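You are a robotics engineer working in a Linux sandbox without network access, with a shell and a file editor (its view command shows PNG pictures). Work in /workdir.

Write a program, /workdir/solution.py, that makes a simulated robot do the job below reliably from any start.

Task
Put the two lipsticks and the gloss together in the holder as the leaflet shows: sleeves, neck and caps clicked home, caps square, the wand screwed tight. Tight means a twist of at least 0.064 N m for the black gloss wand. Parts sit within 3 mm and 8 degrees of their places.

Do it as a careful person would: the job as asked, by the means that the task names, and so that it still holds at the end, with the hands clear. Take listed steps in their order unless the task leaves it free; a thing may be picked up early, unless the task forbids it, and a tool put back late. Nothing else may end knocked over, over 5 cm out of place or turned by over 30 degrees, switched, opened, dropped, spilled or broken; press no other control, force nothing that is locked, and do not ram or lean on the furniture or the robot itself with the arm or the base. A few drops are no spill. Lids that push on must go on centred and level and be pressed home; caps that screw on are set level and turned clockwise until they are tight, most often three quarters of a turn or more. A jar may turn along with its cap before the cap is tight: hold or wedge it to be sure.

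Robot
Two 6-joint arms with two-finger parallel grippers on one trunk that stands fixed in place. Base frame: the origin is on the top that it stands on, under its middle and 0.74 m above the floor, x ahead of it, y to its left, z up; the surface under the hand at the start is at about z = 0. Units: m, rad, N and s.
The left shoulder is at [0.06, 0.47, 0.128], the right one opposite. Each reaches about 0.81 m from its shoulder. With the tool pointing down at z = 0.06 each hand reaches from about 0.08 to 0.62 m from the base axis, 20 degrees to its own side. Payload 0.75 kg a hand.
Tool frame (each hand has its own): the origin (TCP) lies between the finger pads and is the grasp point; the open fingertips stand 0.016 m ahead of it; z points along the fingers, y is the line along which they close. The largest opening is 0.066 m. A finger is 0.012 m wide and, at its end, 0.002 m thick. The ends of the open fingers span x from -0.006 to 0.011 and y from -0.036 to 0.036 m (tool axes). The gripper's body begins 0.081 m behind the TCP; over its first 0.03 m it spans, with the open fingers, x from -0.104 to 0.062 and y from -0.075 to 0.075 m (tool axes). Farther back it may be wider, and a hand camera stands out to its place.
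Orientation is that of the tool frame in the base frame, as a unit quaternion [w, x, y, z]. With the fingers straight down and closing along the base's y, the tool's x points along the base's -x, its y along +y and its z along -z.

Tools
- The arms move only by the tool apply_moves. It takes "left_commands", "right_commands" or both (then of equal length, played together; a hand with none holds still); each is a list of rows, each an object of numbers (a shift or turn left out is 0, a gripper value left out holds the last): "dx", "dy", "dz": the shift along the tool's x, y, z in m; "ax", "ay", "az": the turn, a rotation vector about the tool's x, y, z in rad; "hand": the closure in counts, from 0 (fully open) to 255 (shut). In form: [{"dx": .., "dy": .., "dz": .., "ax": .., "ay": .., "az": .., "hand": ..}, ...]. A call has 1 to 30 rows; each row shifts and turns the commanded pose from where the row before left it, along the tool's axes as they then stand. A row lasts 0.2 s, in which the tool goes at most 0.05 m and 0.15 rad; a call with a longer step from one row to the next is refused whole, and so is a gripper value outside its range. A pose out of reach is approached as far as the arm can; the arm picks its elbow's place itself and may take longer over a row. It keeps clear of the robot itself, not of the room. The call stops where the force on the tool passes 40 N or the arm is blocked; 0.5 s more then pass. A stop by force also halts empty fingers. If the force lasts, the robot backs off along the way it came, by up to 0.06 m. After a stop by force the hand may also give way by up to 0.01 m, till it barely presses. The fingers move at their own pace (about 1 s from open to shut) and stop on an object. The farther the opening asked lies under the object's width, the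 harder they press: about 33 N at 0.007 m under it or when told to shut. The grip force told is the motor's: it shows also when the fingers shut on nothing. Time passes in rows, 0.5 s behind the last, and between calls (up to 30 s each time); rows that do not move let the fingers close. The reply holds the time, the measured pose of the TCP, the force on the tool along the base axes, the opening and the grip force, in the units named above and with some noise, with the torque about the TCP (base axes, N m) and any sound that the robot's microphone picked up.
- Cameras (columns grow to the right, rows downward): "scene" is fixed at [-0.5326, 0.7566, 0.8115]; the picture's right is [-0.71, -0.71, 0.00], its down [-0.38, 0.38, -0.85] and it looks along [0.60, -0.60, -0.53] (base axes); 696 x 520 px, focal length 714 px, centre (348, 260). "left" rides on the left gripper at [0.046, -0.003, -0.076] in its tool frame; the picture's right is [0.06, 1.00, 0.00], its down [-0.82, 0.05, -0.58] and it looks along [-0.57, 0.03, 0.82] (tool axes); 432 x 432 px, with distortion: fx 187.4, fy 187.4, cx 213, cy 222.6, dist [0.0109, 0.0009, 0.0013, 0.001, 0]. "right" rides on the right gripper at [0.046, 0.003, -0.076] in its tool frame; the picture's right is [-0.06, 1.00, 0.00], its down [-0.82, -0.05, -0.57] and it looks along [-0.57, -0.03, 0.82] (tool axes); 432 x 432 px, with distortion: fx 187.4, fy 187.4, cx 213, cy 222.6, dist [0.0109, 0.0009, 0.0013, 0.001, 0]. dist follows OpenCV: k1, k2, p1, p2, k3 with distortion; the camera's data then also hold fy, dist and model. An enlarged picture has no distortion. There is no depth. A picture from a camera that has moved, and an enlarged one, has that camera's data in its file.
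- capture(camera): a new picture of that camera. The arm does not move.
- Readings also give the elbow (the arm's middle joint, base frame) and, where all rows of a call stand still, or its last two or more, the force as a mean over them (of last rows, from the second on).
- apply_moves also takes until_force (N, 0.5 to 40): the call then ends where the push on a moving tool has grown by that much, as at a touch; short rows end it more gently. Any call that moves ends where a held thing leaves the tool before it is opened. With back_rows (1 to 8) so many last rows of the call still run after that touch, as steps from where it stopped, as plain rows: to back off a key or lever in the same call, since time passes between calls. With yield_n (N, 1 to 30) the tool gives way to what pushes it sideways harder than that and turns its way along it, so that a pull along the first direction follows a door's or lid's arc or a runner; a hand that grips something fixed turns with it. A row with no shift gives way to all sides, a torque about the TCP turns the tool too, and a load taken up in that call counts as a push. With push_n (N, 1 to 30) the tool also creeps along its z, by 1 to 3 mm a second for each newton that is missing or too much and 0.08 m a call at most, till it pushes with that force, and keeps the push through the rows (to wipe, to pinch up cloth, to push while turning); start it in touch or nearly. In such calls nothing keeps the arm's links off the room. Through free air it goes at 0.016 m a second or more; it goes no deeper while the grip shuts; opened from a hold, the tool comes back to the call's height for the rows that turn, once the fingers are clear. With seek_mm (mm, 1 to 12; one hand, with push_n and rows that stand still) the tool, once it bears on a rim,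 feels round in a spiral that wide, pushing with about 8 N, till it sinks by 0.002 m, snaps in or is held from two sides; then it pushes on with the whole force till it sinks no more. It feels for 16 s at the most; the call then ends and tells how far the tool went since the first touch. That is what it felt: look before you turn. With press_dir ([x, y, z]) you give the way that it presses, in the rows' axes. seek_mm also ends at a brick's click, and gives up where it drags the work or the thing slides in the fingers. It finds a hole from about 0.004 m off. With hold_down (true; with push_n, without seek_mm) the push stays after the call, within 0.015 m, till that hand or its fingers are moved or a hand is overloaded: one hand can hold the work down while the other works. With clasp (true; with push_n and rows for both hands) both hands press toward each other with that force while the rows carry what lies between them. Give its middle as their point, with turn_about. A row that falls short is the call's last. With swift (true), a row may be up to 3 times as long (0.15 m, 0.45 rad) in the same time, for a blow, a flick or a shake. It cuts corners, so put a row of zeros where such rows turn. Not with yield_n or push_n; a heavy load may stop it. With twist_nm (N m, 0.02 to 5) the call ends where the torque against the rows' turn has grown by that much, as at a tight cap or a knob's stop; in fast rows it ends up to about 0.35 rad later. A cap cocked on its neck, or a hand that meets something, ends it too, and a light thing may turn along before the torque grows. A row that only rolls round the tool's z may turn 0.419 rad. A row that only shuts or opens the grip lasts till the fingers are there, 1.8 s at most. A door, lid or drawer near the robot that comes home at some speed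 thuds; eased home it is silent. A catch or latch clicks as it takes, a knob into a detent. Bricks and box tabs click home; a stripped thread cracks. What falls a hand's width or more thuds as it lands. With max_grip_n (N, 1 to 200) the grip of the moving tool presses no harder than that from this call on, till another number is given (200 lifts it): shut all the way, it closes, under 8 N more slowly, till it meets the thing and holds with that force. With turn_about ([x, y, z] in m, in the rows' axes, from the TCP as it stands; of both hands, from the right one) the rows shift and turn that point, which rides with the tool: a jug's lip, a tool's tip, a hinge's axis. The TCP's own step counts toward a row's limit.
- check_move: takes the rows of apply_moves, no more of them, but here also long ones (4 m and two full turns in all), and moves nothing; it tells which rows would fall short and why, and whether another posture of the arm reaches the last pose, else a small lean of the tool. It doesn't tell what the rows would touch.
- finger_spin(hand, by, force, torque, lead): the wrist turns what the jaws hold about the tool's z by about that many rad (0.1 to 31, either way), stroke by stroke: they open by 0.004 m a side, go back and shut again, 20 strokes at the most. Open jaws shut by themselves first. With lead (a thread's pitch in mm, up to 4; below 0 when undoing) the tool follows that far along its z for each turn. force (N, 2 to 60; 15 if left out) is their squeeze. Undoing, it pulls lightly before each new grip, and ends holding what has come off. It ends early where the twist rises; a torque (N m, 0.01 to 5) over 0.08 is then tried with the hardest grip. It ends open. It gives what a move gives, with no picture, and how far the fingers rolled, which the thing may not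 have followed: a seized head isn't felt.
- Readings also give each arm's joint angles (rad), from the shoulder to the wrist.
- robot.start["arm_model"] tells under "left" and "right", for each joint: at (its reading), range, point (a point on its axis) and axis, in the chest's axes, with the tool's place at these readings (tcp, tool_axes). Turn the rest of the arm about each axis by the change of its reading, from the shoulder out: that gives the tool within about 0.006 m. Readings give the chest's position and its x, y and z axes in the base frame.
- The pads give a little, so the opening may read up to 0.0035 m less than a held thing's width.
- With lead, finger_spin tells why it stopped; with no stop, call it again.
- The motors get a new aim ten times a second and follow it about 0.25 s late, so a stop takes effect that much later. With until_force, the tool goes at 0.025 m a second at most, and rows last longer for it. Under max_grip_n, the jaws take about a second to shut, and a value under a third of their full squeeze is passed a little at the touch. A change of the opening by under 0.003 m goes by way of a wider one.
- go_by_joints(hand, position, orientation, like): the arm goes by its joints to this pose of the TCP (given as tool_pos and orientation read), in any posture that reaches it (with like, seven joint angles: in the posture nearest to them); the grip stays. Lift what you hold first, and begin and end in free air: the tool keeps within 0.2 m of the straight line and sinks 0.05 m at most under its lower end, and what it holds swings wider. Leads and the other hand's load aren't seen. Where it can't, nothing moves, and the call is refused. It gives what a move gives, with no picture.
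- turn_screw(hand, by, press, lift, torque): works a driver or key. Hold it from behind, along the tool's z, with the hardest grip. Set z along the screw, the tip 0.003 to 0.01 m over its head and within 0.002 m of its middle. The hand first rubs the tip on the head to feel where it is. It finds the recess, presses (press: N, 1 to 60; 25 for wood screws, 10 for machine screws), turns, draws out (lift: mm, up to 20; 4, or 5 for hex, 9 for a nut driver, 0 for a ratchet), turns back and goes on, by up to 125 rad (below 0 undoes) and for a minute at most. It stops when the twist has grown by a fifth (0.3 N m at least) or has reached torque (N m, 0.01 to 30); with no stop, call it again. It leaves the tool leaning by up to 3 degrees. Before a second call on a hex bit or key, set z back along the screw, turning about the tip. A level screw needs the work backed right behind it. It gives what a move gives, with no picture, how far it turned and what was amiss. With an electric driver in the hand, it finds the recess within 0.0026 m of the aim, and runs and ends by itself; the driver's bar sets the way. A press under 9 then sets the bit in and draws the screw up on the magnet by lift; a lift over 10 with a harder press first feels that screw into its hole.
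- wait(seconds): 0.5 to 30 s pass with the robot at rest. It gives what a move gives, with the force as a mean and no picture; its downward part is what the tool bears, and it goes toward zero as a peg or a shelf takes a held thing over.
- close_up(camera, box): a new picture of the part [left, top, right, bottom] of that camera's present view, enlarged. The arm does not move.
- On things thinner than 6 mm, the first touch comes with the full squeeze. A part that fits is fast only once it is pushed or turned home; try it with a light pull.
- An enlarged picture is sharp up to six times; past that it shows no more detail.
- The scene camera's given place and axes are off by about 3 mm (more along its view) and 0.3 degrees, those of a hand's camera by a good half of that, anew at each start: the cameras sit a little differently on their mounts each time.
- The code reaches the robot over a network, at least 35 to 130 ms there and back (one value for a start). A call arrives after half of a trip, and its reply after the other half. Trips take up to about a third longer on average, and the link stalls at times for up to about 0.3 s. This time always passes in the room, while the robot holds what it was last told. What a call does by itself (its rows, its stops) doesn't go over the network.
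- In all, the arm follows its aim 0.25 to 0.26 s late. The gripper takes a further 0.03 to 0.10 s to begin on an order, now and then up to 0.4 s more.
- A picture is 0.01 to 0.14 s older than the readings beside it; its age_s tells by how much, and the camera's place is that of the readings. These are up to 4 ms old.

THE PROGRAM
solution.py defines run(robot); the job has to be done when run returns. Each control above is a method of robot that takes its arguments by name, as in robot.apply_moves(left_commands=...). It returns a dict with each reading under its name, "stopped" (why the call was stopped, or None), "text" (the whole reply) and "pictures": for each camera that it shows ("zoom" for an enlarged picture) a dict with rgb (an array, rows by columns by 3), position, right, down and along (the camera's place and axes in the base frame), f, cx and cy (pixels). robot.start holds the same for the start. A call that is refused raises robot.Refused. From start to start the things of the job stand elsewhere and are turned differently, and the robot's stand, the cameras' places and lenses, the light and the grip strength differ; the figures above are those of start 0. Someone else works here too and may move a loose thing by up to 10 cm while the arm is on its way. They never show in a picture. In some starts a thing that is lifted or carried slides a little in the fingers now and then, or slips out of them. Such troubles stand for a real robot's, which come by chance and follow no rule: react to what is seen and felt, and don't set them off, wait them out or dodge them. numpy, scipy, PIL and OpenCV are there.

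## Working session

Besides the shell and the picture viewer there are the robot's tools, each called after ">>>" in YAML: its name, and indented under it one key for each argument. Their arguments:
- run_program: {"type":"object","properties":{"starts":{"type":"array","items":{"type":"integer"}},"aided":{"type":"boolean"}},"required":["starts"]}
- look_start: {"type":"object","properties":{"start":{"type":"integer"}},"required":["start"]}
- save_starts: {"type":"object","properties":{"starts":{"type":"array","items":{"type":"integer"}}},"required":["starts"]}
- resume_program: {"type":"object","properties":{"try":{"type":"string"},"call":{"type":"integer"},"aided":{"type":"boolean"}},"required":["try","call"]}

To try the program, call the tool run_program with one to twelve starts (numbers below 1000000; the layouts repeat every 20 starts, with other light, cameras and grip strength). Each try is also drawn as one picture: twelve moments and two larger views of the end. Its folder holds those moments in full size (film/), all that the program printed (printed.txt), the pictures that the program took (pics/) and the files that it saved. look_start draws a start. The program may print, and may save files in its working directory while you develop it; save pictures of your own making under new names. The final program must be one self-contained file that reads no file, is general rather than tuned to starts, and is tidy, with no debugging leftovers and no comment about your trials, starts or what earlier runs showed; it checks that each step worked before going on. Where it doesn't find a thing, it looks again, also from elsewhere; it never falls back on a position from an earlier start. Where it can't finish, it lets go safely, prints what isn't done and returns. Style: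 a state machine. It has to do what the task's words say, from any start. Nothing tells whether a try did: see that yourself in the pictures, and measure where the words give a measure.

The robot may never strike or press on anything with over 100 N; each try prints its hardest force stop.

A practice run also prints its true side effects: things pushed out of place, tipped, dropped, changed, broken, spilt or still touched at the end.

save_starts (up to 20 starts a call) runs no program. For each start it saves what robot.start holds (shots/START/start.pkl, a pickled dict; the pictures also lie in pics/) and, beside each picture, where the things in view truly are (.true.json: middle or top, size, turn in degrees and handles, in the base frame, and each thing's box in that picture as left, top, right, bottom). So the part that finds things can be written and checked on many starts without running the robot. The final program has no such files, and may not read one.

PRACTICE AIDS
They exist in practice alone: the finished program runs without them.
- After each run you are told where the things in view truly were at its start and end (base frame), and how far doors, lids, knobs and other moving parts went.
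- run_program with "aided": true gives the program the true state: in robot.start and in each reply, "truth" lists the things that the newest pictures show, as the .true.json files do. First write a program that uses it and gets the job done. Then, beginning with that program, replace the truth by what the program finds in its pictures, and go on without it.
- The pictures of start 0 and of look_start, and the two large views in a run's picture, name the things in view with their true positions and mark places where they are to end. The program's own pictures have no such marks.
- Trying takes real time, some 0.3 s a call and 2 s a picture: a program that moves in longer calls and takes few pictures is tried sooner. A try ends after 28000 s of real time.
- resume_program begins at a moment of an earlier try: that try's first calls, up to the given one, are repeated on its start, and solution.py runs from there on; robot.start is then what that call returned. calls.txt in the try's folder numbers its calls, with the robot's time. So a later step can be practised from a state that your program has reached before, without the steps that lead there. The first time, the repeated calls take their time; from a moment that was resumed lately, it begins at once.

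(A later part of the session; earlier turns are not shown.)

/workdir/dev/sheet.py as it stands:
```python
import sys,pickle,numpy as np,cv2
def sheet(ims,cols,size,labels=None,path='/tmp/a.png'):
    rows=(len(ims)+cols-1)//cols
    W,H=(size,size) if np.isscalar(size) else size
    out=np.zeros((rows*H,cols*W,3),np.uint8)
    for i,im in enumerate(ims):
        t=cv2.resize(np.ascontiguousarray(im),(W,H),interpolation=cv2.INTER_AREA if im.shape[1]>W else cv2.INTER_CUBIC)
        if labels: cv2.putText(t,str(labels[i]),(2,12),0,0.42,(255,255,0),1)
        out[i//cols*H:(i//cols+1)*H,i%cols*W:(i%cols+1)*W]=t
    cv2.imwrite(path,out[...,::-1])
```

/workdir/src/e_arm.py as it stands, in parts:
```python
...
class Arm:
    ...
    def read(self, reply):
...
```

View /workdir/runs/024_start202/film.png

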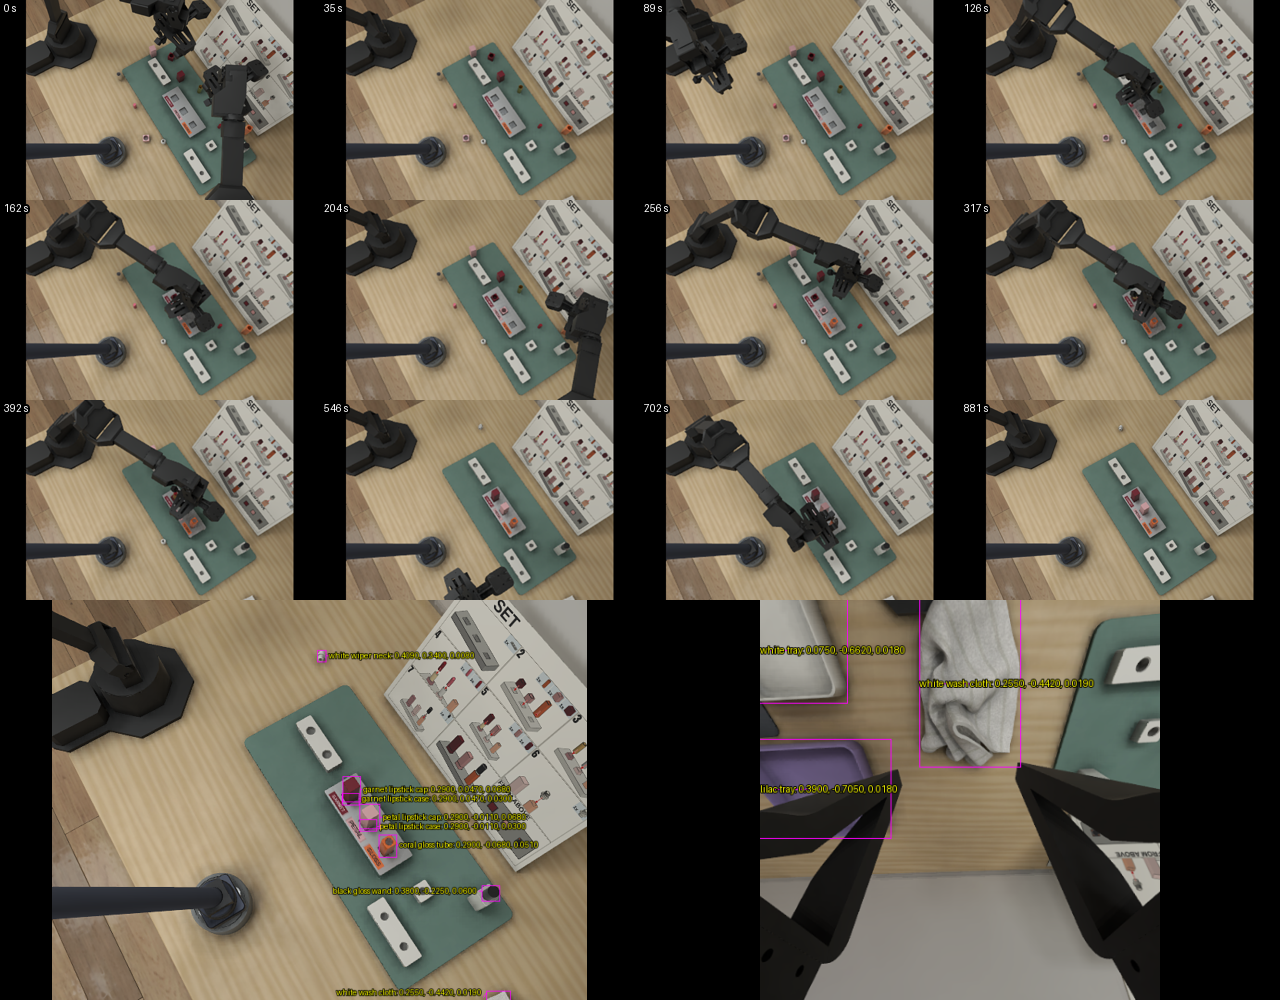

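```bash
cd /workdir; grep -v "^        " runs/024_start202/trace.txt | cut -c1-220 | head -150
```

```text
[0 t0] orient garnet case
[0 t0] survey garnet case
     garnet case [369.4 198.1  20.1] tilt 0 | true tilt 0 err [-0.   0.   0.1] yaw err -0 true 31.0 score 0.72 margin 211  
     petal case [124.6 -21.8  12. ] tilt 0 | true tilt 0 err [0.6 0.7 0. ] yaw err -2 true -28.0 score 0.62 margin 145  
     gloss tube [ 434.7 -185.    33. ] tilt 0 | true tilt 0 err [-0.   0.1 -0. ] yaw err -2 true 28.0 score 0.61 margin 142  
     gold sleeve [383.2  26.1  32.1] tilt 0 | true tilt 0 err [0.1 0.  0.1] score 0.75 margin 135  
     silver sleeve [158.9 229.4  24.1] tilt 0 | true tilt 0 err [ 0.3 -0.   0.1] score 0.40 margin 138  
     garnet bullet [ 367.  -123.8   26.1] tilt 0 | true tilt 0 err [0.2 0.1 0.1] score 0.94 margin 101  
     petal bullet [150.5 101.7  18.1] tilt 0 | true tilt 0 err [0.2 0.2 0.1] score 0.63 margin 45  
     garnet cap [350.4 105.2  33.6] tilt 0 | true tilt 0 err [ 0.1  0.1 -0.4] yaw err -1 true -1.0 score 0.81 margin 54  
     petal cap [317.5 249.9  33.7] tilt 0 | true tilt 0 err [-0.1 -0.2 -0.3] yaw err -0 true -9.0 score 0.85 margin 78  
     wiper neck [170.1 -62.8  10.8] tilt 180 | true tilt 0 err [ 0.2  0.7 -0.2] score 0.47 margin 34  
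     gloss wand [ 376.7 -227.    58.4] tilt 0 | true tilt 0 err [ 0.  -0.  -1.6] score 0.58 margin 0  socket
     leaflet [168.8  -0.1   0. ] board [297.1 -11.8  -2.  287.3 -11.8  -2. ] cpu 79
[42 t58] choose garnet case
     pick left c0.0 pad [369.4 198.1  26.1] hd -59 tilt -0 roll 0 op 34
[42 t58] approach garnet case
     refind True score 0.59 shift [ 0.3 -0.4 -0.1] [369.7 197.7  20. ] tilt 0 | true tilt 0 err [ 0.1 -0.4  0. ] yaw err -0 true 31.0 agree [ 10.   0. 100.]
[46 t95] grasp garnet case
     width 21.2
[54 t103] bring garnet case
     to left c0.0 pad [287.6  46.3  38. ] hd -90 tilt -3 roll -0 op 30 | kept d[-0.1  0.  -0.3] r[ 0. -1. -0.] slid d[-0.8 -0.   1.8] r[-0.  -2.7 -0.1] [ 9.3 66.5] [170.  169.6]
     held [287.4  47.9  55.2] tilt 3 | true tilt 0 err [ 0.1 -0.3  0.2] yaw err 0 true 0.0
[57 t106] insert garnet case
[66 t114] bring garnet case
     to left c0.0 pad [287.6  46.   39.2] hd -90 tilt -3 roll 0 op 30 | kept d[ 0.1 -0.  -0.3] r[-0.   0.4 -0. ] slid d[ 0.1 -0.   1.2] r[ 0.  -0.3 -0. ] [ 5.9 64.6] [169.7 169.5]
     held [287.5  45.5  56.3] tilt 1 | true tilt 2 err [ 0.1 -0.6 -0.7] yaw err -0 true 0.0
[69 t117] insert garnet case
[86 t131] check garnet case
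     refind True score 0.56 shift [0.1 0.2 0.5] [287.7  46.2  30.5] tilt 0 | true tilt 0 err [0.3 0.2 0.5] yaw err 0 true 0.0 agree [ 0.  91.5 91.7]
[88 t131] advance garnet case
[88 t131] choose petal case
     pick left c0.0 pad [124.6 -21.8  18. ] hd -30 tilt 0 roll 0 op 34
[88 t131] approach petal case
     refind True score 0.62 shift [-0.2 -1.1  0. ] [124.5 -22.9  12.1] tilt 0 | true tilt 0 err [ 0.2 -0.1  0.1] yaw err -1 true -28.0 agree [ 0.   0.  97.6]
[92 t139] grasp petal case
     width 21.2
[101 t148] bring petal case
     to left c0.5 pad [287.6 -12.6  34.8] hd -90 tilt -0 roll 0 op 30 | kept d[ 0.4 -0.1 -0.2] r[ 0.1 -0.3 -0.1] slid d[ 0.5 -0.1 -0.4] r[ 0.1 -0.3 -0.2] [87.1 87. ] [170.1 170.1]
     held [286.5 -12.5  60.8] tilt 1 | true tilt 0 err [ 0.2 -0.4  0.8] yaw err -1 true 1.0
[104 t153] insert petal case
[114 t162] bring petal case
     to left c0.8 pad [287.6 -12.7  34.5] hd -90 tilt -0 roll 0 op 30 | kept d[ 0.1  0.  -0.2] r[ 0.2 -0.  -0.1] slid d[ 0.1  0.  -0.3] r[ 0.2 -0.  -0.1] [90.3 90.3] [174.4 174.4]
     held [287.6 -12.   57.4] tilt 1 | true tilt 0 err [0.3 0.2 0.4] yaw err -0 true 0.0
[117 t163] insert petal case
   #128 apply_moves stopped: stopped in row 5 (left hand): it sank and bears again, or is held from two sides; the commanded pose is now the measured one heard: None
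[131 t181] check petal case
     refind True score 0.59 shift [0.2 0.2 1.2] [287.8 -12.   31.2] tilt 0 | true tilt 0 err [0.5 0.2 1.2] yaw err -0 true 0.0 agree [ 0.  82.1 87.2]
[133 t181] advance petal case
[133 t181] choose gloss tube
     pick right c0.1 pad [ 434.6 -185.    55. ] hd 116 tilt -0 roll -0 op 31
[133 t181] approach gloss tube
     refind True score 0.59 shift [-0.1  0.8 -0. ] [ 434.6 -184.2   33. ] tilt 0 | true tilt 0 err [-0.4  1.4 -0. ] yaw err 3 true 28.0 agree [ 10.   0. 100.]
[138 t193] grasp gloss tube
     width 30.8
[143 t199] withdraw gloss tube
[146 t202] choose gloss tube
     pick right c0.1 pad [ 434.6 -184.2   55. ] hd 121 tilt 0 roll 0 op 31
[146 t202] approach gloss tube
     refind True score 0.58 shift [ 0.8 -0.6  0. ] [ 435.3 -184.7   33. ] tilt 0 | true tilt 0 err [-0.1  0.7 -0. ] yaw err 3 true 28.0 agree [ 20.   0. 100.]
[149 t204] grasp gloss tube
     width 18.0
[159 t214] bring gloss tube
     to right c0.0 pad [287.9 -70.3  71.7] hd 90 tilt -0 roll -0 op 27 | kept d[-0.6  0.3  0. ] r[-0.4 -0.6  0.1] slid d[0.1 0.3 6.9] r[-0.3  1.9  0.2] [18.1 95.2] [157.9 160.8]
     held [289.1 -67.8  73.2] tilt 1 | true tilt 1 err [-0.4  1.4 -1.8] yaw err -0 true 0.0
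[162 t218] bring gloss tube
     to right c0.0 pad [287.8 -72.2  78.6] hd 90 tilt 2 roll -0 op 27 | kept d[0.  0.1 0. ] r[-0.1  0.1  0.1] slid d[0.  0.  0.1] r[-0.1  0.1  0.1] [92.2 92.2] [160.8 160.9]
     held [286.4 -70.9  77.2] tilt 0 | true tilt 0 err [-0.2  1.4 -1.8] yaw err -0 true 0.0
[165 t221] insert gloss tube
[184 t238] check gloss tube
     refind True score 0.55 shift [ 0.2 -0.1 -0.7] [288.  -70.4  50.3] tilt 0 | true tilt 0 err [ 0.6 -0.1 -0.7] yaw err -0 true 0.0 agree [ 0.  81.5 95.7]
[186 t238] advance gloss tube
[186 t238] choose gold sleeve
     pick left c0.0 pad [383.2  26.1  49.1] hd -56 tilt 0 roll -0 op 28
[186 t238] approach gold sleeve
     refind True score 0.53 shift [ 0.8 -0.8 -0.1] [384.   25.3  32. ] tilt 0 | true tilt 0 err [ 0.2 -0.2 -0. ] agree [ 45.   0. 100.]
[191 t249] grasp gold sleeve
     width 14.6
[200 t258] bring gold sleeve
     to left c0.0 pad [287.7  46.4  63.5] hd -60 tilt 0 roll -0 op 24 | kept d[-0.1  0.1  0.2] r[-0.1 -0.1 -0. ] slid d[-1.   0.   0.2] r[-0.1  0.1  0. ] [18.9 64.4] [116.  128.5]
     held [291.1  44.6  82.6] tilt 0 | true tilt 1 err [ 1.3 -0.   0.6]
[203 t261] insert gold sleeve
   #220 apply_moves stopped: None heard: snap
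[223 t279] check gold sleeve
     refind True score 0.46 shift [-0.1  0.   2. ] [287.9  45.6  50. ] tilt 0 | true tilt 0 err [ 0.1 -0.   2. ] agree [ 0.  90.  83.7]
[225 t279] advance gold sleeve
[225 t279] choose silver sleeve
     pick left c0.0 pad [158.9 229.4  41.1] hd -65 tilt 0 roll -0 op 28
[225 t279] approach silver sleeve
     refind True score 0.44 shift [ 1.6 -1.4 -0.1] [160.5 228.   24. ] tilt 0 | true tilt 0 err [ 1.3 -0.8  0. ] agree [ 35.   0. 100.]
[229 t284] grasp silver sleeve
     width 14.6
[236 t292] bring silver sleeve
     to left c0.0 pad [288.7 -13.9  64.7] hd -60 tilt -0 roll 0 op 24 | kept d[ 0.9 -0.1 -0.2] r[-0.1  0.5  0. ] slid d[ 1.1 -0.   0. ] r[ 0.1 -0.6  0. ] [42.  66.6] [119.6 120.1]
     held [286.5 -11.6  80.4] tilt 1 | true tilt 1 err [ 0.8  0.9 -0.6]
[239 t298] insert silver sleeve
[244 t302] bring silver sleeve
     to left c0.0 pad [288.7 -13.9  64.6] hd -60 tilt -1 roll 0 op 24 | kept d[-0.2 -0.  -0.1] r[ 0.  -0.3  0. ] slid d[-0.2 -0.   0.1] r[-0.  -0.2 -0. ] [66.3 67.1] [117.9 119.9]
     held [287.3 -12.9  76.1] tilt 0 | true tilt 1 err [0.6 0.7 0.1]
[247 t304] insert silver sleeve
   #262 apply_moves stopped: None heard: snap
[265 t320] check silver sleeve
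     refind True score 0.39 shift [ 0.  -0.1 -0.8] [288.  -12.7  47.2] tilt 0 | true tilt 0 err [ 0.3 -0.1 -0.8] agree [ 0.  81.5 85.4]
[267 t320] advance silver sleeve
[267 t320] choose garnet bullet
     pick right c0.0 pad [ 367.  -123.8   33.6] hd 49 tilt 10 roll -0 op 24
[267 t320] approach garnet bullet
     refind True score 0.54 shift [ 1.1 -0.5 -0.1] [ 368.1 -124.3   26. ] tilt 0 | true tilt 0 err [0.4 0.4 0. ] agree [ 15.   0. 100.]
[272 t331] grasp garnet bullet
     width 10.6
[280 t339] bring garnet bullet
     to right c0.3 pad [288.4  45.5  77.4] hd 70 tilt 10 roll -0 op 20 | kept d[-0.   0.1 -0.1] r[-0.1 -0.2  0. ] slid d[-2.5  0.1  8.2] r[-0.1  4.6  0. ] [37.2 42.1] [43.8 46. ]
     held [288.7  43.7 107.2] tilt 0 | true tilt 1 err [0.7 0.2 2.2]
[283 t343] insert garnet bullet
[301 t359] check garnet bullet
     refind True score 0.37 shift [ 0.1 -0.1 -5.2] [288.4  45.3  64.8] tilt 0 | true tilt 0 err [ 0.4 -0.2 -5.2] <<< agree [45.  67.8 84.4]
[303 t359] advance garnet bullet
[303 t359] choose petal bullet
     pick left c0.0 pad [150.5 101.7  25.6] hd -79 tilt 0 roll 0 op 24
[303 t359] approach petal bullet
     refind True score 0.50 shift [ 0.9 -1.5 -0.1] [151.4 100.2  18. ] tilt 0 | true tilt 0 err [ 0.4 -0.6 -0. ] agree [ 0.   0.  97.8]
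[307 t369] grasp petal bullet
     width 10.5
[317 t380] bring petal bullet
     to left c0.0 pad [288.6 -13.9  77. ] hd -70 tilt 1 roll -0 op 20 | kept d[ 0.6 -0.  -0. ] r[-0.   0.3  0. ] slid d[ 0.7 -0.1  1.1] r[-0.   1.6  0. ] [35.1 40.4] [36.4 39.1]
     held [287.2 -13.  107. ] tilt 0 | true tilt 1 err [ 0.4 -0.4  0. ]
[320 t383] insert petal bullet
[338 t400] check petal bullet
     refind True score 0.33 shift [-0.1 -0.   0.5] [288.  -12.7  70.5] tilt 0 | true tilt 0 err [0.2 1.  0.5] agree [ 0.  88.4 82. ]
[340 t400] advance petal bullet
[340 t400] choose garnet cap
     pick left c0.0 pad [350.4 105.2  48.1] hd -92 tilt -0 roll 0 op 34
[340 t400] approach garnet cap
     refind True score 0.62 shift [ 1.3 -1.  -0.1] [351.7 104.1  33.5] tilt 0 | true tilt 0 err [ 0.6 -0.1 -0.5] yaw err -0 true -1.0 agree [ 30.   0. 100.]
[344 t405] grasp garnet cap
     width 21.3
[351 t413] bring garnet cap
     to left c0.0 pad [288.2  46.1  84.6] hd -90 tilt 1 roll 0 op 30 | kept d[-0.2  0.1  0.3] r[-0.1 -0.3  0. ] slid d[ 0.4 -0.1  3.5] r[ 0.1  1.  -0.1] [16.1 50.4] [88.9 90. ]
     held [287.7  45.8 123.5] tilt 1 | true tilt 0 err [ 0.8  0.5 -0.5] yaw err -0 true 0.0
[354 t416] insert garnet cap
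[368 t428] bring garnet cap
     to left c0.0 pad [288.1  46.2  84.7] hd -90 tilt 1 roll 0 op 30 | kept d[-0.  -0.   0.1] r[ 0.1  0.  -0. ] slid d[-0.1 -0.   0.2] r[0.1 0.  0. ] [51.7 51.9] [85.9 85.9]
     held [289.   45.  127.5] tilt 0 | true tilt 1 err [ 0.1 -0.4 -0.5] yaw err 0 true 0.0
[371 t429] insert garnet cap
   #380 apply_moves stopped: stopped in row 5 (left hand): it sank and bears again, or is held from two sides; the commanded pose is now the measured one heard: snap
[383 t450] check garnet cap
     refind True score 0.60 shift [0.1 0.  0.4] [288.3  45.3  67.9] tilt 0 | true tilt 0 err [ 0.4 -0.  -0.1] yaw err -1 true 1.0 agree [ 0.  81.1 79.4]
[385 t450] advance garnet cap
[385 t450] choose petal cap
     pick left c0.0 pad [317.5 250.   48.2] hd -9 tilt 0 roll -0 op 34
```

```bash
cd /workdir; grep -v "^        " runs/024_start202/trace.txt | cut -c1-220 | sed -n 165,260p; ls runs/024_start202/pics | grep png | tr '\n' ' ' | cut -c1-3000
```

```text
[427 t491] approach wiper neck
     refind True score 0.44 shift [ 2.  -0.9  0.2] [172.1 -63.8  11. ] tilt 180 | true tilt 0 err [1.5 0.7 0. ] agree [  5.   0. 100.]
[430 t496] grasp wiper neck
     width 16.7
[440 t507] bring wiper neck
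     to left c8.9 pad [409.  337.5   9.5] hd -135 tilt 55 roll -0 op 26 | kept d[-0.2  0.  -0.2] r[0.  1.1 0. ] slid d[-2.5  0.   7.4] r[  0.  -11.2   0. ] [10.2 32.2] [108.1 138. ]
     held [404.  334.8  30.1] tilt 79 | true tilt 88 err [-4.5 -6.2  4.1] <<<
[443 t513] recover wiper neck
[446 t518] survey wiper neck
     wiper neck [409.7 341.1   9. ] tilt 105 | true tilt 105 err [ 0.3 -0.1  1. ] score 0.46 margin 10 rival 
     gloss wand [ 377.3 -227.8   58.4] tilt 0 | true tilt 0 err [ 0.  -0.1 -1.6] score 0.56 margin 0  socket
     leaflet [168.6   0.    0. ] board [297.7 -12.6  -2.1 288.  -12.6  -2.1] cpu 23
[490 t572] choose wiper neck
[490 t572] inspect wiper neck
     refind True score 0.49 shift [ 1.   0.  -0.2] [410.7 341.1   8.8] tilt 105 | true tilt 105 err [ 1.3 -0.1  0.8] agree [0. 0. 0.]
     [410.5 341.    9. ] tilt 105 | true tilt 105 err [ 1.1 -0.2  1. ] margin 37
[493 t592] choose wiper neck
     pick left c1.4 pad [410.  340.4   9.8] hd -133 tilt 60 roll -1 op 30
[493 t592] approach wiper neck
     refind True score 0.27 shift [-1.  -1.8 -0. ] [409.5 339.2   8.9] tilt 105 | true tilt 105 err [ 0.1 -2.   0.9] agree [34.4  0.  55. ]
[498 t607] grasp wiper neck
     width 16.0
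[508 t618] bring wiper neck
     to left c4.6 pad [198.3  68.3  18.2] hd -120 tilt -45 roll 0 op 26 | kept d[-0.1  0.  -0.7] r[ 0.1 -2.2  0.1] slid d[ 4.  -0.1 -1. ] r[-0.   6.9 -0. ] [44.2 75.5] [142.4 144. ]
     held [198.6  69.4  43.8] tilt 6 | true tilt 0 err [0.7 0.9 1.8]
[511 t624] bring wiper neck
     to left c4.0 pad [287.5 -70.8  82.8] hd 180 tilt -38 roll -0 op 26 | kept d[-0.  -0.  -0.1] r[0. 0. 0.] slid d[-1.1  0.1 -1.6] r[-0.  -4.6 -0. ] [60.8 68.8] [143.6 143.1]
     held [286.7 -73.3 111.1] tilt 0 | true tilt 7 err [1.1 0.3 2.1]
[514 t628] insert wiper neck
[520 t634] bring wiper neck
     to left c4.0 pad [287.4 -70.8  82.8] hd 180 tilt -38 roll -0 op 26 | kept d[ 0.  -0.   0.1] r[-0.   0.2 -0. ] slid d[-0.9  0.  -1.7] r[-0.1 -4.3 -0.1] [59.5 66.2] [142.7 142.6]
     held [287.9 -70.8 110.7] tilt 0 | true tilt 7 err [ 1.3 -0.1  4.7] <<<
[523 t636] insert wiper neck
[533 t661] bring wiper neck
     to left c4.0 pad [287.3 -70.9  82.8] hd 180 tilt -38 roll -0 op 26 | kept d[ 0.1 -0.   0.1] r[ 0.  -0.5  0. ] slid d[-0.9  0.1 -2.3] r[-0.  -5.6 -0. ] [57.  59.5] [145.1 139.3]
     held [286.6 -72.1 107.3] tilt 1 | true tilt 10 err [1.  0.6 1.3]
[536 t663] insert wiper neck
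[549 t674] bring wiper neck
     to left c4.1 pad [287.3 -70.9  82.9] hd 180 tilt -39 roll -0 op 26 | kept d[-0.1 -0.   0.1] r[ 0.  -0.2  0. ] slid d[ 0.1 -0.  -0.1] r[ 0.  -0.1  0. ] [61.  64.7] [141.3 145.4]
     held [287.1 -69.7 112.2] tilt 0 | true tilt 9 err [ 1.5 -0.   2.2] <<<
[552 t676] insert wiper neck
[566 t704] bring wiper neck
     to left c4.1 pad [287.2 -70.9  82.9] hd 180 tilt -38 roll -0 op 26 | kept d[0.1 0.  0. ] r[0.  0.3 0. ] slid d[ 0.2  0.  -0.1] r[-0.   0.5 -0. ] [57.9 57.8] [144.9 144.3]
     held [287.3 -70.8 104.8] tilt 0 | true tilt 9 err [ 1.7 -0.   1.8] <<<
[569 t706] insert wiper neck
[582 t717] bring wiper neck
     to left c4.0 pad [287.4 -70.9  82.9] hd 180 tilt -39 roll -0 op 26 | kept d[-0.2  0.  -0.1] r[ 0.  -0.7  0. ] slid d[-0.8  0.  -2.6] r[-0.  -5.1 -0. ] [52.5 53.2] [142.2 139.2]
     held [286.5 -68.3 109.2] tilt 1 | true tilt 10 err [1.9 0.5 2.2] <<<
[585 t718] insert wiper neck
[597 t746] bring wiper neck
     to left c4.2 pad [287.3 -71.   82.9] hd 180 tilt -38 roll -0 op 26 | kept d[ 0.1 -0.   0.2] r[0.  0.6 0. ] slid d[-1.   0.1 -2.2] r[-0.  -5.3 -0. ] [57.7 61.4] [145.3 140.3]
     held [284.8 -72.4 110.9] tilt 0 | true tilt 9 err [1.2 0.3 2.9] <<<
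[600 t747] insert wiper neck
[609 t755] bring wiper neck
     to left c4.1 pad [287.9 -68.6  82.7] hd 90 tilt -37 roll 0 op 26 | kept d[-0.4 -0.  -0. ] r[-0.  -0.9 -0. ] slid d[1.5 0.  0.8] r[0.  1.1 0. ] [36.3 68.4] [143.  148.1]
     held [291.  -71.4 108.2] tilt 1 | true tilt 10 err [ 0.3 -0.6  3.2] <<<
[613 t766] insert wiper neck
[623 t792] bring wiper neck
     to left c3.8 pad [285.7 -70.9  82.7] hd 180 tilt -37 roll 0 op 26 | kept d[-0.1 -0.  -0.1] r[-0.1  0.1 -0. ] slid d[-0.4  0.1  0.5] r[ 0.  -7.1  0. ] [11.  64.3] [142.8 145.7]
     held [288.4 -72.2 107.7] tilt 8 | true tilt 13 err [-0.2  0.5  2.7] <<<
[627 t802] bring wiper neck
     to left c5.4 pad [284.8 -70.9  83. ] hd 180 tilt -44 roll 0 op 26 | kept d[ 0.2 -0.  -0. ] r[-0.   0.7 -0. ] slid d[1.4 0.  2.4] r[0.  6.4 0. ] [70.5 74. ] [147.  156.1]
     held [287.7 -70.2 106.9] tilt 0 | true tilt 6 err [0.  0.5 3.9] <<<
[630 t804] insert wiper neck
[644 t816] bring wiper neck
     to left c5.2 pad [284.8 -70.9  82.9] hd 180 tilt -43 roll 0 op 26 | kept d[ 0.1 -0.  -0. ] r[-0.   0.4 -0. ] slid d[1.7 0.  1.8] r[0.  6.2 0. ] [65.2 70. ] [146.9 155.2]
     held [287.8 -71.4 112.9] tilt 1 | true tilt 6 err [0.2 0.4 2.9] <<<
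[647 t818] insert wiper neck
[657 t844] bring wiper neck
     to left c5.1 pad [284.9 -70.8  82.7] hd 180 tilt -44 roll 0 op 26 | kept d[-0.1  0.  -0.2] r[ 0.  -0.6  0. ] slid d[ 1.8 -0.   1.4] r[0.  5.9 0. ] [73.9 74.3] [145.6 155.3]
     held [286.9 -70.1 107.2] tilt 1 | true tilt 7 err [-0.8  0.7  4.2] <<<
[660 t845] insert wiper neck
[670 t854] finish wiper neck
END garnet case [-0.3 -0.9 -0. ] 0 0.0
END petal case [-0.3 -0.9 -0. ] 0 -90.0
END gloss tube [-0.3  0.1 -0. ] 0 180.0
END gold sleeve [-0.3 -0.9  0. ] 0 129.0
END silver sleeve [-0.3 -0.9  0. ] 0 -107.0
END garnet bullet [ 0.7 -0.9  0. ] 0 159.0
END petal bullet [-0.3 -0.9  0. ] 0 -131.0
END garnet cap [-0.3 -0.9  0.5] 0 91.0
END petal cap [-0.3 -0.9  0.5] 0 1.0
END wiper neck [119.6 407.8 -79. ] 105 108.0
END gloss wand [  89.3 -157.1  -22. ] 0 90.0
calls 686 cpu 155.814558196
000_left.png 000_right.png 000_scene.png 004_zoom.png 005_zoom.png 006_zoom.png 008_zoom.png 009_zoom.png 010_zoom.png 013_zoom.png 014_zoom.png 015_zoom.png 017_zoom.png 018_zoom.png 019_zoom.png 022_zoom.png 023_zoom.png 024_zoom.png 028_zoom.png 029_zoom.png 030_zoom.png 033_zoom.png 034_zoom.png 035_zoom.png 038_zoom.png 039_zoom.png 040_zoom.png 042_zoom.png 043_zoom.png 044_zoom.png 047_zoom.png 048_zoom.png 049_zoom.png 054_zoom.png 055_zoom.png 067_zoom.png 068_zoom.png 080_zoom.png 081_zoom.png 101_zoom.png 102_zoom.png 106_zoom.png 107_zoom.png 120_zoom.png 121_zoom.png 134_zoom.png 135_zoom.png 152_zoom.png 153_zoom.png 158_zoom.png 159_zoom.png 170_zoom.png 171_zoom.png 184_zoom.png 185_zoom.png 187_zoom.png 188_zoom.png 209_zoom.png 210_zoom.png 215_zoom.png 216_zoom.png 228_zoom.png 229_zoom.png 251_zoom.png 252_zoom.png 256_zoom.png 257_zoom.png 266_zoom.png 267_zoom.png 275_zoom.png 276_zoom.png 296_zoom.png 297_zoom.png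 301_zoom.png 302_zoom.png 313_zoom.png 314_zoom.png 334_zoom.png 335_zoom.png 338_zoom.png 339_zoom.png 352_zoom.png 353_zoom.png 373_zoom.png 374_zoom.png 377_zoom.png 378_zoom.png 388_zoom.png 389_zoom.png 405_zoom.png 406_zoom.png 420_zoom.png 421_zoom.png 424_zoom.png 425_zoom.png 434_zoom.png 435_zoom.png 464_zoom.png 465_zoom.png 467_zoom.png 468_zoom.png 481_zoom.png 482_zoom.png 489_zoom.png 490_zoom.png 491_zoom.png 493_zoom.png 494_zoom.png 495_zoom.png 497_zoom.png 498_zoom.png 499_zoom.png 501_zoom.png 502_zoom.png 503_zoom.png 506_zoom.png 507_zoom.png 508_zoom.png 512_zoom.png 513_zoom.png 514_zoom.png 516_zoom.png 517_zoom.png 518_zoom.png 520_zoom.png 521_zoom.png 522_zoom.png 524_zoom.png 525_zoom.png 526_zoom.png 528_zoom.png 529_zoom.png 530_zoom.png 533_zoom.png 534_zoom.png 538_zoom.png 539_zoom.png 552_zoom.png 553_zoom.png 555_zoom.png 556_zoom.png 564_zoom.png 565_zoom.png 578_zoom.png 579_zoom.png 594_zoom.png 595_zoom.png 612_zoom.png 613_zoom.png 628_zoom.png 629_zoom.png 644_zoom.png 645_zoom.png 657_zoom.png 658_zoom.png 672_zoom.png 673_zoom.png 675_zoom.png 676_zoom.png 692_zoom.png 693_zoom.png 706_zoom.png 707_zoom.png 
```

```bash
cd /workdir/dev; python3 -c "
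from sheet import *
import json
ns=[468,482,534,539,553,556]
ims=[cv2.imread(f'../runs/024_start202/pics/{n:03d}_zoom.png')[...,::-1] for n in ns]
print([i.shape for i in ims]); print(open('../runs/024_start202/pics/468_zoom.json').read())
sheet(ims,3,432,ns)
"
```

```text
[(432, 432, 3), (432, 432, 3), (432, 432, 3), (432, 432, 3), (432, 432, 3), (432, 432, 3)]
{"position": [0.1513, -0.0666, 0.1491], "right": [0.1847, -0.9825, 0.0214], "down": [-0.9822, -0.1853, -0.032], "along": [0.0353, -0.0151, -0.9993], "f": 674.8, "cx": 227.0, "cy": 308.0, "age_s": 0.033}
```

View /tmp/a.png

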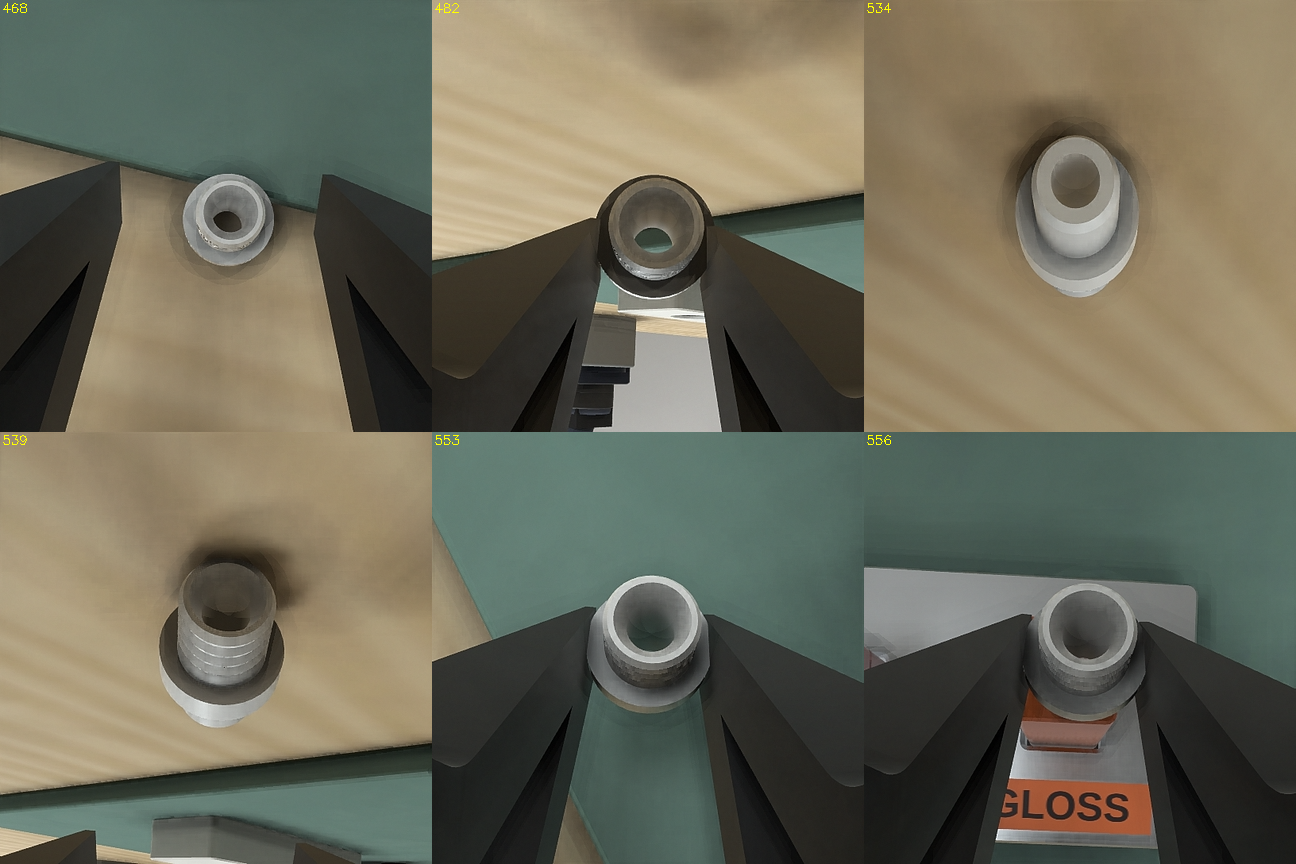

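View /workdir/runs/024_start202/pics/000_scene.png

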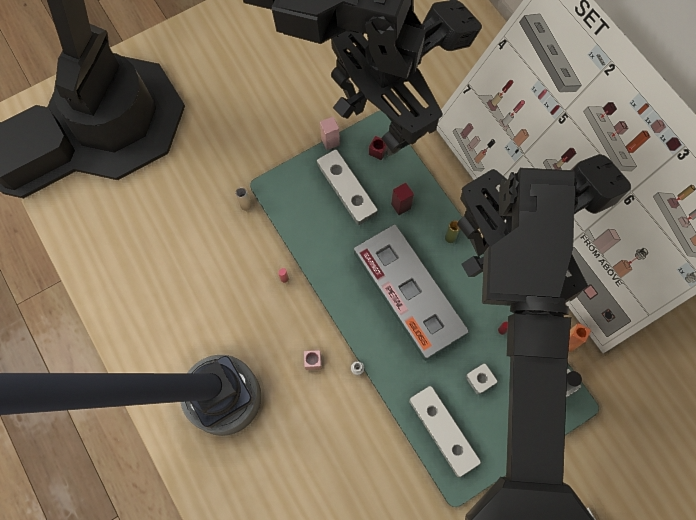

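```bash
cd /workdir; cat runs/024_start202/pics/000_scene.json; echo; for s in 0 1 2 3 4 5 6 7; do cat shots/$s/pics/000_scene.json | cut -c1-200; echo; done; sed -n '/\[57 t106\]/,/\[131 t181\]/p' runs/024_start202/trace.txt | cut -c1-150 | grep "^        " | head -60
```

```text
{"position": [0.0748, -0.2121, 0.9755], "right": [0.8518, -0.5239, 0.0], "down": [-0.4946, -0.8042, -0.3297], "along": [0.1727, 0.2808, -0.9441], "f": 714.3, "cx": 348.0, "cy": 260.0, "age_s": 0.103}
{"position": [-0.5326, 0.7566, 0.8115], "right": [-0.7052, -0.709, 0.0], "down": [-0.3778, 0.3758, -0.8462], "along": [0.5999, -0.5967, -0.5329], "f": 714.3, "cx": 348.0, "cy": 260.0, "age_s": 0.053}

{"position": [-0.0991, 0.0239, 0.9371], "right": [-0.2008, -0.9796, 0.0], "down": [-0.9017, 0.1848, -0.3909], "along": [0.3829, -0.0785, -0.9204], "f": 677.7, "cx": 348.0, "cy": 260.0, "age_s": 0.091}

{"position": [-0.1034, -0.3011, 1.2861], "right": [0.6916, -0.7223, 0.0], "down": [-0.6676, -0.6392, -0.3818], "along": [0.2758, 0.2641, -0.9242], "f": 714.3, "cx": 348.0, "cy": 260.0, "age_s": 0.104}

{"position": [-0.6082, 0.9938, 1.1487], "right": [-0.7557, -0.6549, 0.0], "down": [-0.4087, 0.4716, -0.7814], "along": [0.5118, -0.5905, -0.624], "f": 714.3, "cx": 348.0, "cy": 260.0, "age_s": 0.046}

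{"position": [-0.3902, 0.9108, 1.4016], "right": [-0.8515, -0.5244, 0.0], "down": [-0.3921, 0.6367, -0.6639], "along": [0.3482, -0.5653, -0.7478], "f": 714.3, "cx": 348.0, "cy": 260.0, "age_s": 0.045}

{"position": [0.0486, -0.5209, 0.7855], "right": [0.9585, -0.2852, 0.0], "down": [-0.2055, -0.6906, -0.6935], "along": [0.1978, 0.6647, -0.7205], "f": 685.9, "cx": 348.0, "cy": 260.0, "age_s": 0.135}

{"position": [-0.1436, 0.5244, 0.8346], "right": [-0.8461, -0.5331, 0.0], "down": [-0.4051, 0.6429, -0.65], "along": [0.3465, -0.55, -0.7599], "f": 695.4, "cx": 348.0, "cy": 260.0, "age_s": 0.102}

{"position": [-0.1747, 0.5324, 0.8136], "right": [-0.8741, -0.4857, 0.0], "down": [-0.3625, 0.6525, -0.6655], "along": [0.3232, -0.5817, -0.7464], "f": 714.3, "cx": 348.0, "cy": 260.0, "age_s": 0.107}

        move 2 [ 0.3 -1.5 -0.1] [-0.2 -0.1 -0.3]
        settle 1 [-0.  -0.3  0.3] [ 0.1  0.1 -0.1]
        settle 1 [-0.2 -0.5 -1.4] [ 0.1  0.  -0.1]
        settle 1 [-0.2 -0.4 -1.6] [-0.1  0.  -0.1]
        settle 1 [ 0.1 -0.8 -0.6] [-0.1  0.  -0.1]
         [-0.1 -0.3 16.6] [3.3, -5.3, 2.1]
         [-0.1 -0.2 16.5] [1.6, -4.3, 2.0]
        move 2 [-0.9  1.3 -4.4] [ 0.1  0.  -0. ]
        travel 7 [ 0.1 -0.7  3.6] [-0.4 -0.1 -0.2]
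        move 2 [-0.2  0.3  0.9] [0.1 0.1 0. ]
        settle 1 [-0.2  0.3  0.4] [ 0.2  0.1 -0.1]
        settle 1 [ 0.5 -0.7 -0. ] [-0.1 -0.   0. ]
        settle 1 [ 0.2  0.1 -1.2] [-0.1 -0.   0. ]
        settle 1 [ 0.1  0.4 -0.9] [-0.  0.  0.]
         [ 0.6 -0.6 16.3] [1.7, -1.8, 3.7]
         [ 0.5 -0.2 13.2] [-1.6, 5.5, -0.8]
         [ 0.5 -0.1 13. ] [3.6, -6.9, 0.1]
         [ 0.5 -0.3 11.9] [3.1, -8.0, 2.3]
         [-0.   0.3  9.3] [2.7, -3.6, 2.7]
         [ 0.2 -0.2  6.9] [-2.1, 2.1, 3.3]
         [-0.2 -0.3  2.1] [1.8, -2.4, 4.6]
         [-0.3 -0.1  0. ] [1.8, -4.9, -0.4]
         [-0.2 -0.5 -0.6] [2.7, -9.9, 13.2]
        move 3 [-0.3  1.5 -6.9] [0.9 0.3 0. ]
        travel 19 [ 0.1 -0.1  2.9] [-0.3 -0.   0.1]
        settle 1 [ 0.3 -1.3  0.6] [-0.2  0.  -0.2]
        settle 1 [ 0.2 -1.3  0.4] [-0.3  0.1  0.1]
        settle 1 [ 0.2  0.3 -0.4] [ 0.  -0.1  0.3]
        move 5 [-0.7  0.7  1.1] [-0.   0.2 -0.2]
        settle 1 [-0.5  0.8 -1.2] [ 0.2  0.1 -0.2]
        settle 1 [ 0.1  0.7 -1.2] [ 0.3 -0.   0.3]
        settle 1 [ 0.2  0.6 -1. ] [ 0.3 -0.  -0.2]
        move 3 [ 0.2  0.9 -2.1] [ 0.1 -0.1 -0.1]
        travel 20 [-1.2 -0.7  6.2] [-0.6 -0.3 -0. ]
        move 3 [-0.1  0.5 -1.1] [0.1 0.2 0.2]
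        settle 1 [ 0.3  0.4 -1.1] [ 0.1  0.2 -0.2]
        settle 1 [ 0.5  0.4 -0.8] [0.2 0.2 0.2]
        settle 1 [ 0.1  0.1 -0.6] [0.1 0.2 0.2]
        settle 1 [-0.1  0.2 -0.6] [0.1 0.2 0.1]
         [-0.2 -0.5 14. ] [-2.1, 5.0, -2.4]
         [-0.4 -0.3 13.8] [-1.9, 2.1, 1.9]
         [ 1.1  0.3 13.7] [-1.9, 1.9, 2.2]
        move 2 [-0.6 -0.2 -3.4] [ 0.1  0.4 -0.2]
        travel 5 [0.1 0.1 3.1] [-0.4  0.  -0.2]
        move 2 [0.7 0.3 0.2] [0.  0.3 0.1]
        settle 1 [ 1.4  0.4 -1.6] [ 0.  -0.2  0.1]
        settle 1 [-0.6 -0.8 -1.2] [ 0.  -0.2  0.1]
        settle 1 [-0.4 -0.7 -1. ] [ 0.  -0.2 -0.1]
        settle 1 [1.  1.3 0.5] [ 0.3 -0.  -0.1]
         [ 0.5  0.1 14.9] [4.5, -8.8, 1.0]
         [-0.3 -0.2 13.8] [-0.8, 2.1, 2.1]
         [-0.3 -0.4 11.7] [-6.9, 14.7, -1.8]
         [-0.3 -0.4 11.6] [-0.3, 1.0, 0.8]
         [-0.1 -0.4 11.5] [-1.3, 3.4, -0.4]
        move 4 [ 1.3 -1.5 11.3] [-1.3 -0.8  0.1]
```

```bash
cd /workdir; grep -n "screw\|spin\|finger_spin" runs/024_start200/trace.txt | cut -c1-260 | head -30; awk '/screw gloss wand/{c++} c==1' runs/024_start200/trace.txt | cut -c1-200 | head -50; tail -13 runs/024_start200/trace.txt
```

```text
1036:[1132 t1530] screw gloss wand
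1047:     spin (3.7, False) q6 2.6 ['strokes: 4']
1155:[1305 t1827] screw gloss wand
1164:     spin (4.608, False) q6 2.6 ['strokes: 4']
1176:   #1331 finger_spin stopped: the force on the tool changed by as much as was asked; the commanded pose is now the measured one heard: None
1177:     spin (4.224, False) q6 1.5 ['strokes: 4']
1258:[1436 t2119] screw gloss wand
1305:[1512 t2220] screw gloss wand
1368:[1602 t2336] screw gloss wand
[1132 t1530] screw gloss wand
        travel 12 [-0.3  0.5  6. ] [ 0.2 -0.4 -0.1]
     refind True score 0.51 shift [-0.4 -0.1  0.7] [288.  -67.   81.1] tilt 0 | true tilt 0 err [-0.6 -0.2 -0.9] agree [  0.   44.1 100. ]
        settle 1 [-0.   0.9  1. ] [-0.1 -0.   0.3]
        settle 1 [-0.1  1.4 -0. ] [-0.  -0.1  0.1]
        settle 1 [-0.2  0.2 -1.1] [-0.3  0.1  0.1]
        settle 1 [-0.1 -0.1 -2.4] [-0.1  0.2  0. ]
        move 7 [ 0.4 -1.9  1.9] [ 0.1 -0.2  0. ]
        settle 1 [ 0.4 -1.4  1.7] [ 0.1 -0.2 -0.1]
        settle 1 [ 0.4  0.2 -1. ] [ 0.2  0.  -0.1]
        settle 1 [0.5 0.1 0.5] [ 0.2  0.  -0.1]
     spin (3.7, False) q6 2.6 ['strokes: 4']
        move 5 [-0.4  0.  -1.8] [-0.1 -0.1  0.2]
        travel 40 [ 1.6 -0.2  4.7] [ 0.6 -0.4 -0.3]
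     refind True score 0.51 shift [ 0.3  0.1 -1.5] [288.3 -66.9  79.7] tilt 0 | true tilt 0 err [-0.3 -0.  -1.3] agree [  0.   48.8 100. ]
        settle 1 [0.3 0.5 0.8] [-0.1 -0.   0.1]
        settle 1 [-0.4  0.3 -1.2] [-0.2  0.1  0.1]
        settle 1 [-0.4 -0.3 -1.2] [-0.3  0.1  0.1]
        settle 1 [-0.1 -0.3  0.5] [ 0.2 -0.1  0.1]
        move 7 [-0.   0.3  5.2] [ 0.5 -0.1  0.1]
[1156 t1624] withdraw gloss wand
        move 4 [-0.6 -0.7 -7.9] [-0.6  0.5 -0.2]
[1159 t1628] choose gloss wand
     pick right c0.0 pad [288.2 -66.9 108.7] hd 59 tilt 0 roll -0 op 31
[1159 t1628] approach gloss wand
        travel 12 [ 0.4 -0.6  7.1] [ 0.5 -0.5  0.4]
     refind True score 0.57 shift [ 0.5 -0.  -0.4] [288.7 -66.9  79.2] tilt 0 | true tilt 0 err [ 0.2 -0.1 -1.8] agree [ 0.  72.9 97.4]
[1163 t1632] grasp gloss wand
        settle 1 [ 0.4  0.1 -1.7] [-0.3 -0.  -0.1]
        settle 1 [-0.2  0.5 -2.1] [-0.2  0.1 -0.2]
        settle 1 [ 0.   0.3 -2. ] [-0.2  0.1 -0.2]
        settle 1 [ 0.5 -0.1  0.2] [-0.1 -0.1  0.2]
        move 7 [0.6 1.  7.4] [ 0.8 -0.3 -0.1]
     width 30.9
[1168 t1638] withdraw gloss wand
        move 4 [-0.5 -0.3 -9. ] [-0.2  0.4 -0.1]
[1171 t1641] survey gloss wand
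        travel 13 [1.9 1.3 3.7] [ 0.2 -0.2  0.3]
        travel 5 [-2.4 -4.8  0.9] [-0.3 -0.2 -0.1]
        travel 15 [ 2.3  3.1 -0.7] [-0.3 -0.  -0.2]
        travel 7 [0.4 2.5 1. ] [0.  0.  0.4]
        travel 29 [-0.7 -1.6 -0.6] [0.3 0.5 0.1]
        travel 17 [-1.2 -1.4  1.3] [-0.2 -0.2 -0. ]
        travel 12 [ 2.2  1.8 -2.6] [0.2 0.  0.4]
        travel 5 [-2.3 -0.8  1.3] [-0.1 -0.1  0.3]
        travel 15 [-0.3 -1.9 -0.7] [0.  0.2 0.2]
        travel 7 [ 2.3 -1.   1.1] [ 0.1 -0.2 -0.3]
        travel 28 [-1.   2.1 -0.8] [-0.3  0.  -0.1]
     gloss wand [288.6 -67.   79.4] tilt 0 | true tilt 0 err [ 0.  -0.2 -1.6] score 0.55 margin 0  socket
     leaflet [163.9  29.4   0. ] board [298.6  -8.9  -0.9 288.7  -8.9  -0.7] cpu 25
        travel 17 [ 0.8 -0.7  2.2] [ 0.1 -0.2 -0.1]
END garnet case [-0.   0.1 -0. ] 0 -90.0
END petal case [-0.   0.1 -0. ] 0 0.0
END gloss tube [-0.   0.1 -0. ] 0 -90.0
END gold sleeve [-0.   0.1  0. ] 0 88.0
END silver sleeve [-0.   0.1  0. ] 0 -175.0
END garnet bullet [-0.   0.1  0. ] 0 151.0
END petal bullet [-0.   0.1  0. ] 0 -79.0
END garnet cap [-0.   0.1  0.5] 0 1.0
END petal cap [-0.   0.1  0.5] 0 0.0
END wiper neck [-0.   0.1  0. ] 0 -142.0
END gloss wand [-0.   0.1 -4. ] 0 118.0
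calls 1732 cpu 697.328261851
```

```bash
cd /workdir; tail -75 dev/ex9.py | cut -c1-200; grep -l finger_spin dev/*.py; for r in 016 017 022 023; do echo == $r; grep -i "spin\|rolled" runs/${r}_start9/printed.txt | head -12 | cut -c1-250; done
```

```text
def run(robot):
    cal, arms, G = thaw(robot, BLOB); R = arms["right"]; R.aim = R.q.copy(); L = arms["left"]
    def state(tag):
        r = R.reply
        print(tag, "q6 %.1f" % (R.q[5] / DEG), "Tz", r["right_ft_torque"][2], "Fz", r["right_ft_force"][2], "z %.1f" % (R.tool[2, 3] / MM), "w %.1f" % (R.opening / MM), [l for l in r["text"].split("\n
    def roll(a):
        R.send(R.rows_to(R.aim + [0, 0, 0, 0, 0, a * DEG]))
    def truth():
        shot(R, (113, 70, 313, 270), "spin", cal=False); t = find("gloss wand"); print("   wand", t["yaw"], "diff", (t["yaw"] - find("wiper neck")["yaw"]) % 360, "tube", find("coral tube")["yaw"])
    def regrip():
        R.set_opening(0.028); roll(-120 - R.aim[5] / DEG); R.set_opening(0, max_grip_n=200)
    regrip()
    r = robot.finger_spin(hand="right", by=2.5, force=20, torque=0.08, lead=2); R.read(r); R.aim = R.q.copy(); state("finger_spin"); truth()
    for step, tw in ((0.1, 0.03), (0.1, 0.064), (0.2, 0.064), (0.4, 0.064), (0.4, 0.1), (0.4, 0.15)):
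        regrip()
        n = int(2.0 / step)
        R.aim[5] += n * step
        R.send([{"az": step}] * n, twist_nm=tw); state("step %.2f twist %.3f" % (step, tw)); truth()
    R.set_opening(0.028); go(R, shifted(R.tool, (0, 0, 0.05)), 0.02); park(R)
    P = pocket(cal, -1) + (0, 0, 0.06)
    R0 = tool_axes(-60 * DEG, 50 * DEG); cam = pose((0, 0, 0), R0) @ L.camera_in_tool
    travel(L, pose(P - 0.17 * (about_z(-60 * DEG) @ np.array([1, 0, -0.1])) - cam[:3, 3], R0), 0.13)
    peek(L, P, "side", 36); peek(L, P, "side", 80)
    save()
dev/ex8.py
dev/ex9.py
dev/j1.py
== 016
== 017
finger_spin q6 -31.0 Tz 0.07 Fz 2.1 z 121.1 w 28.8 ['fingers rolled: 1.134', 'strokes: 2'] the twist at the wrist rose to the torque asked for    wand 87.0 diff 256.0 tube -180.0
== 022
finger_spin 0.08 q6 24 Tz -0.03 Fz 1.2 z 123.3 ['fingers rolled: 1.728', 'strokes: 3'] the twist at the wrist rose to the torque asked for  wand 51.0 diff 242.0 [0.034, 0.122]
finger_spin 0.08 q6 -49 Tz 0.01 Fz 1.3 z 123.7 ['fingers rolled: 0.436', 'strokes: 2'] the twist at the wrist rose to the torque asked for  wand 27.0 diff 241.0 [0.034, 0.122]
finger_spin 0.10 q6 108 Tz 0.07 Fz 0.0 z 124.0 ['fingers rolled: 2.531', 'strokes: 7'] the arm has no room for the strokes  wand -109.0 diff 242.0 [0.034, 0.123]
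finger_spin 0.15 q6 71 Tz 0.01 Fz -3.0 z 121.2 ['fingers rolled: 3.002', 'strokes: 2']   wand 98.0 diff 241.0 [0.034, 0.122]
== 023
```

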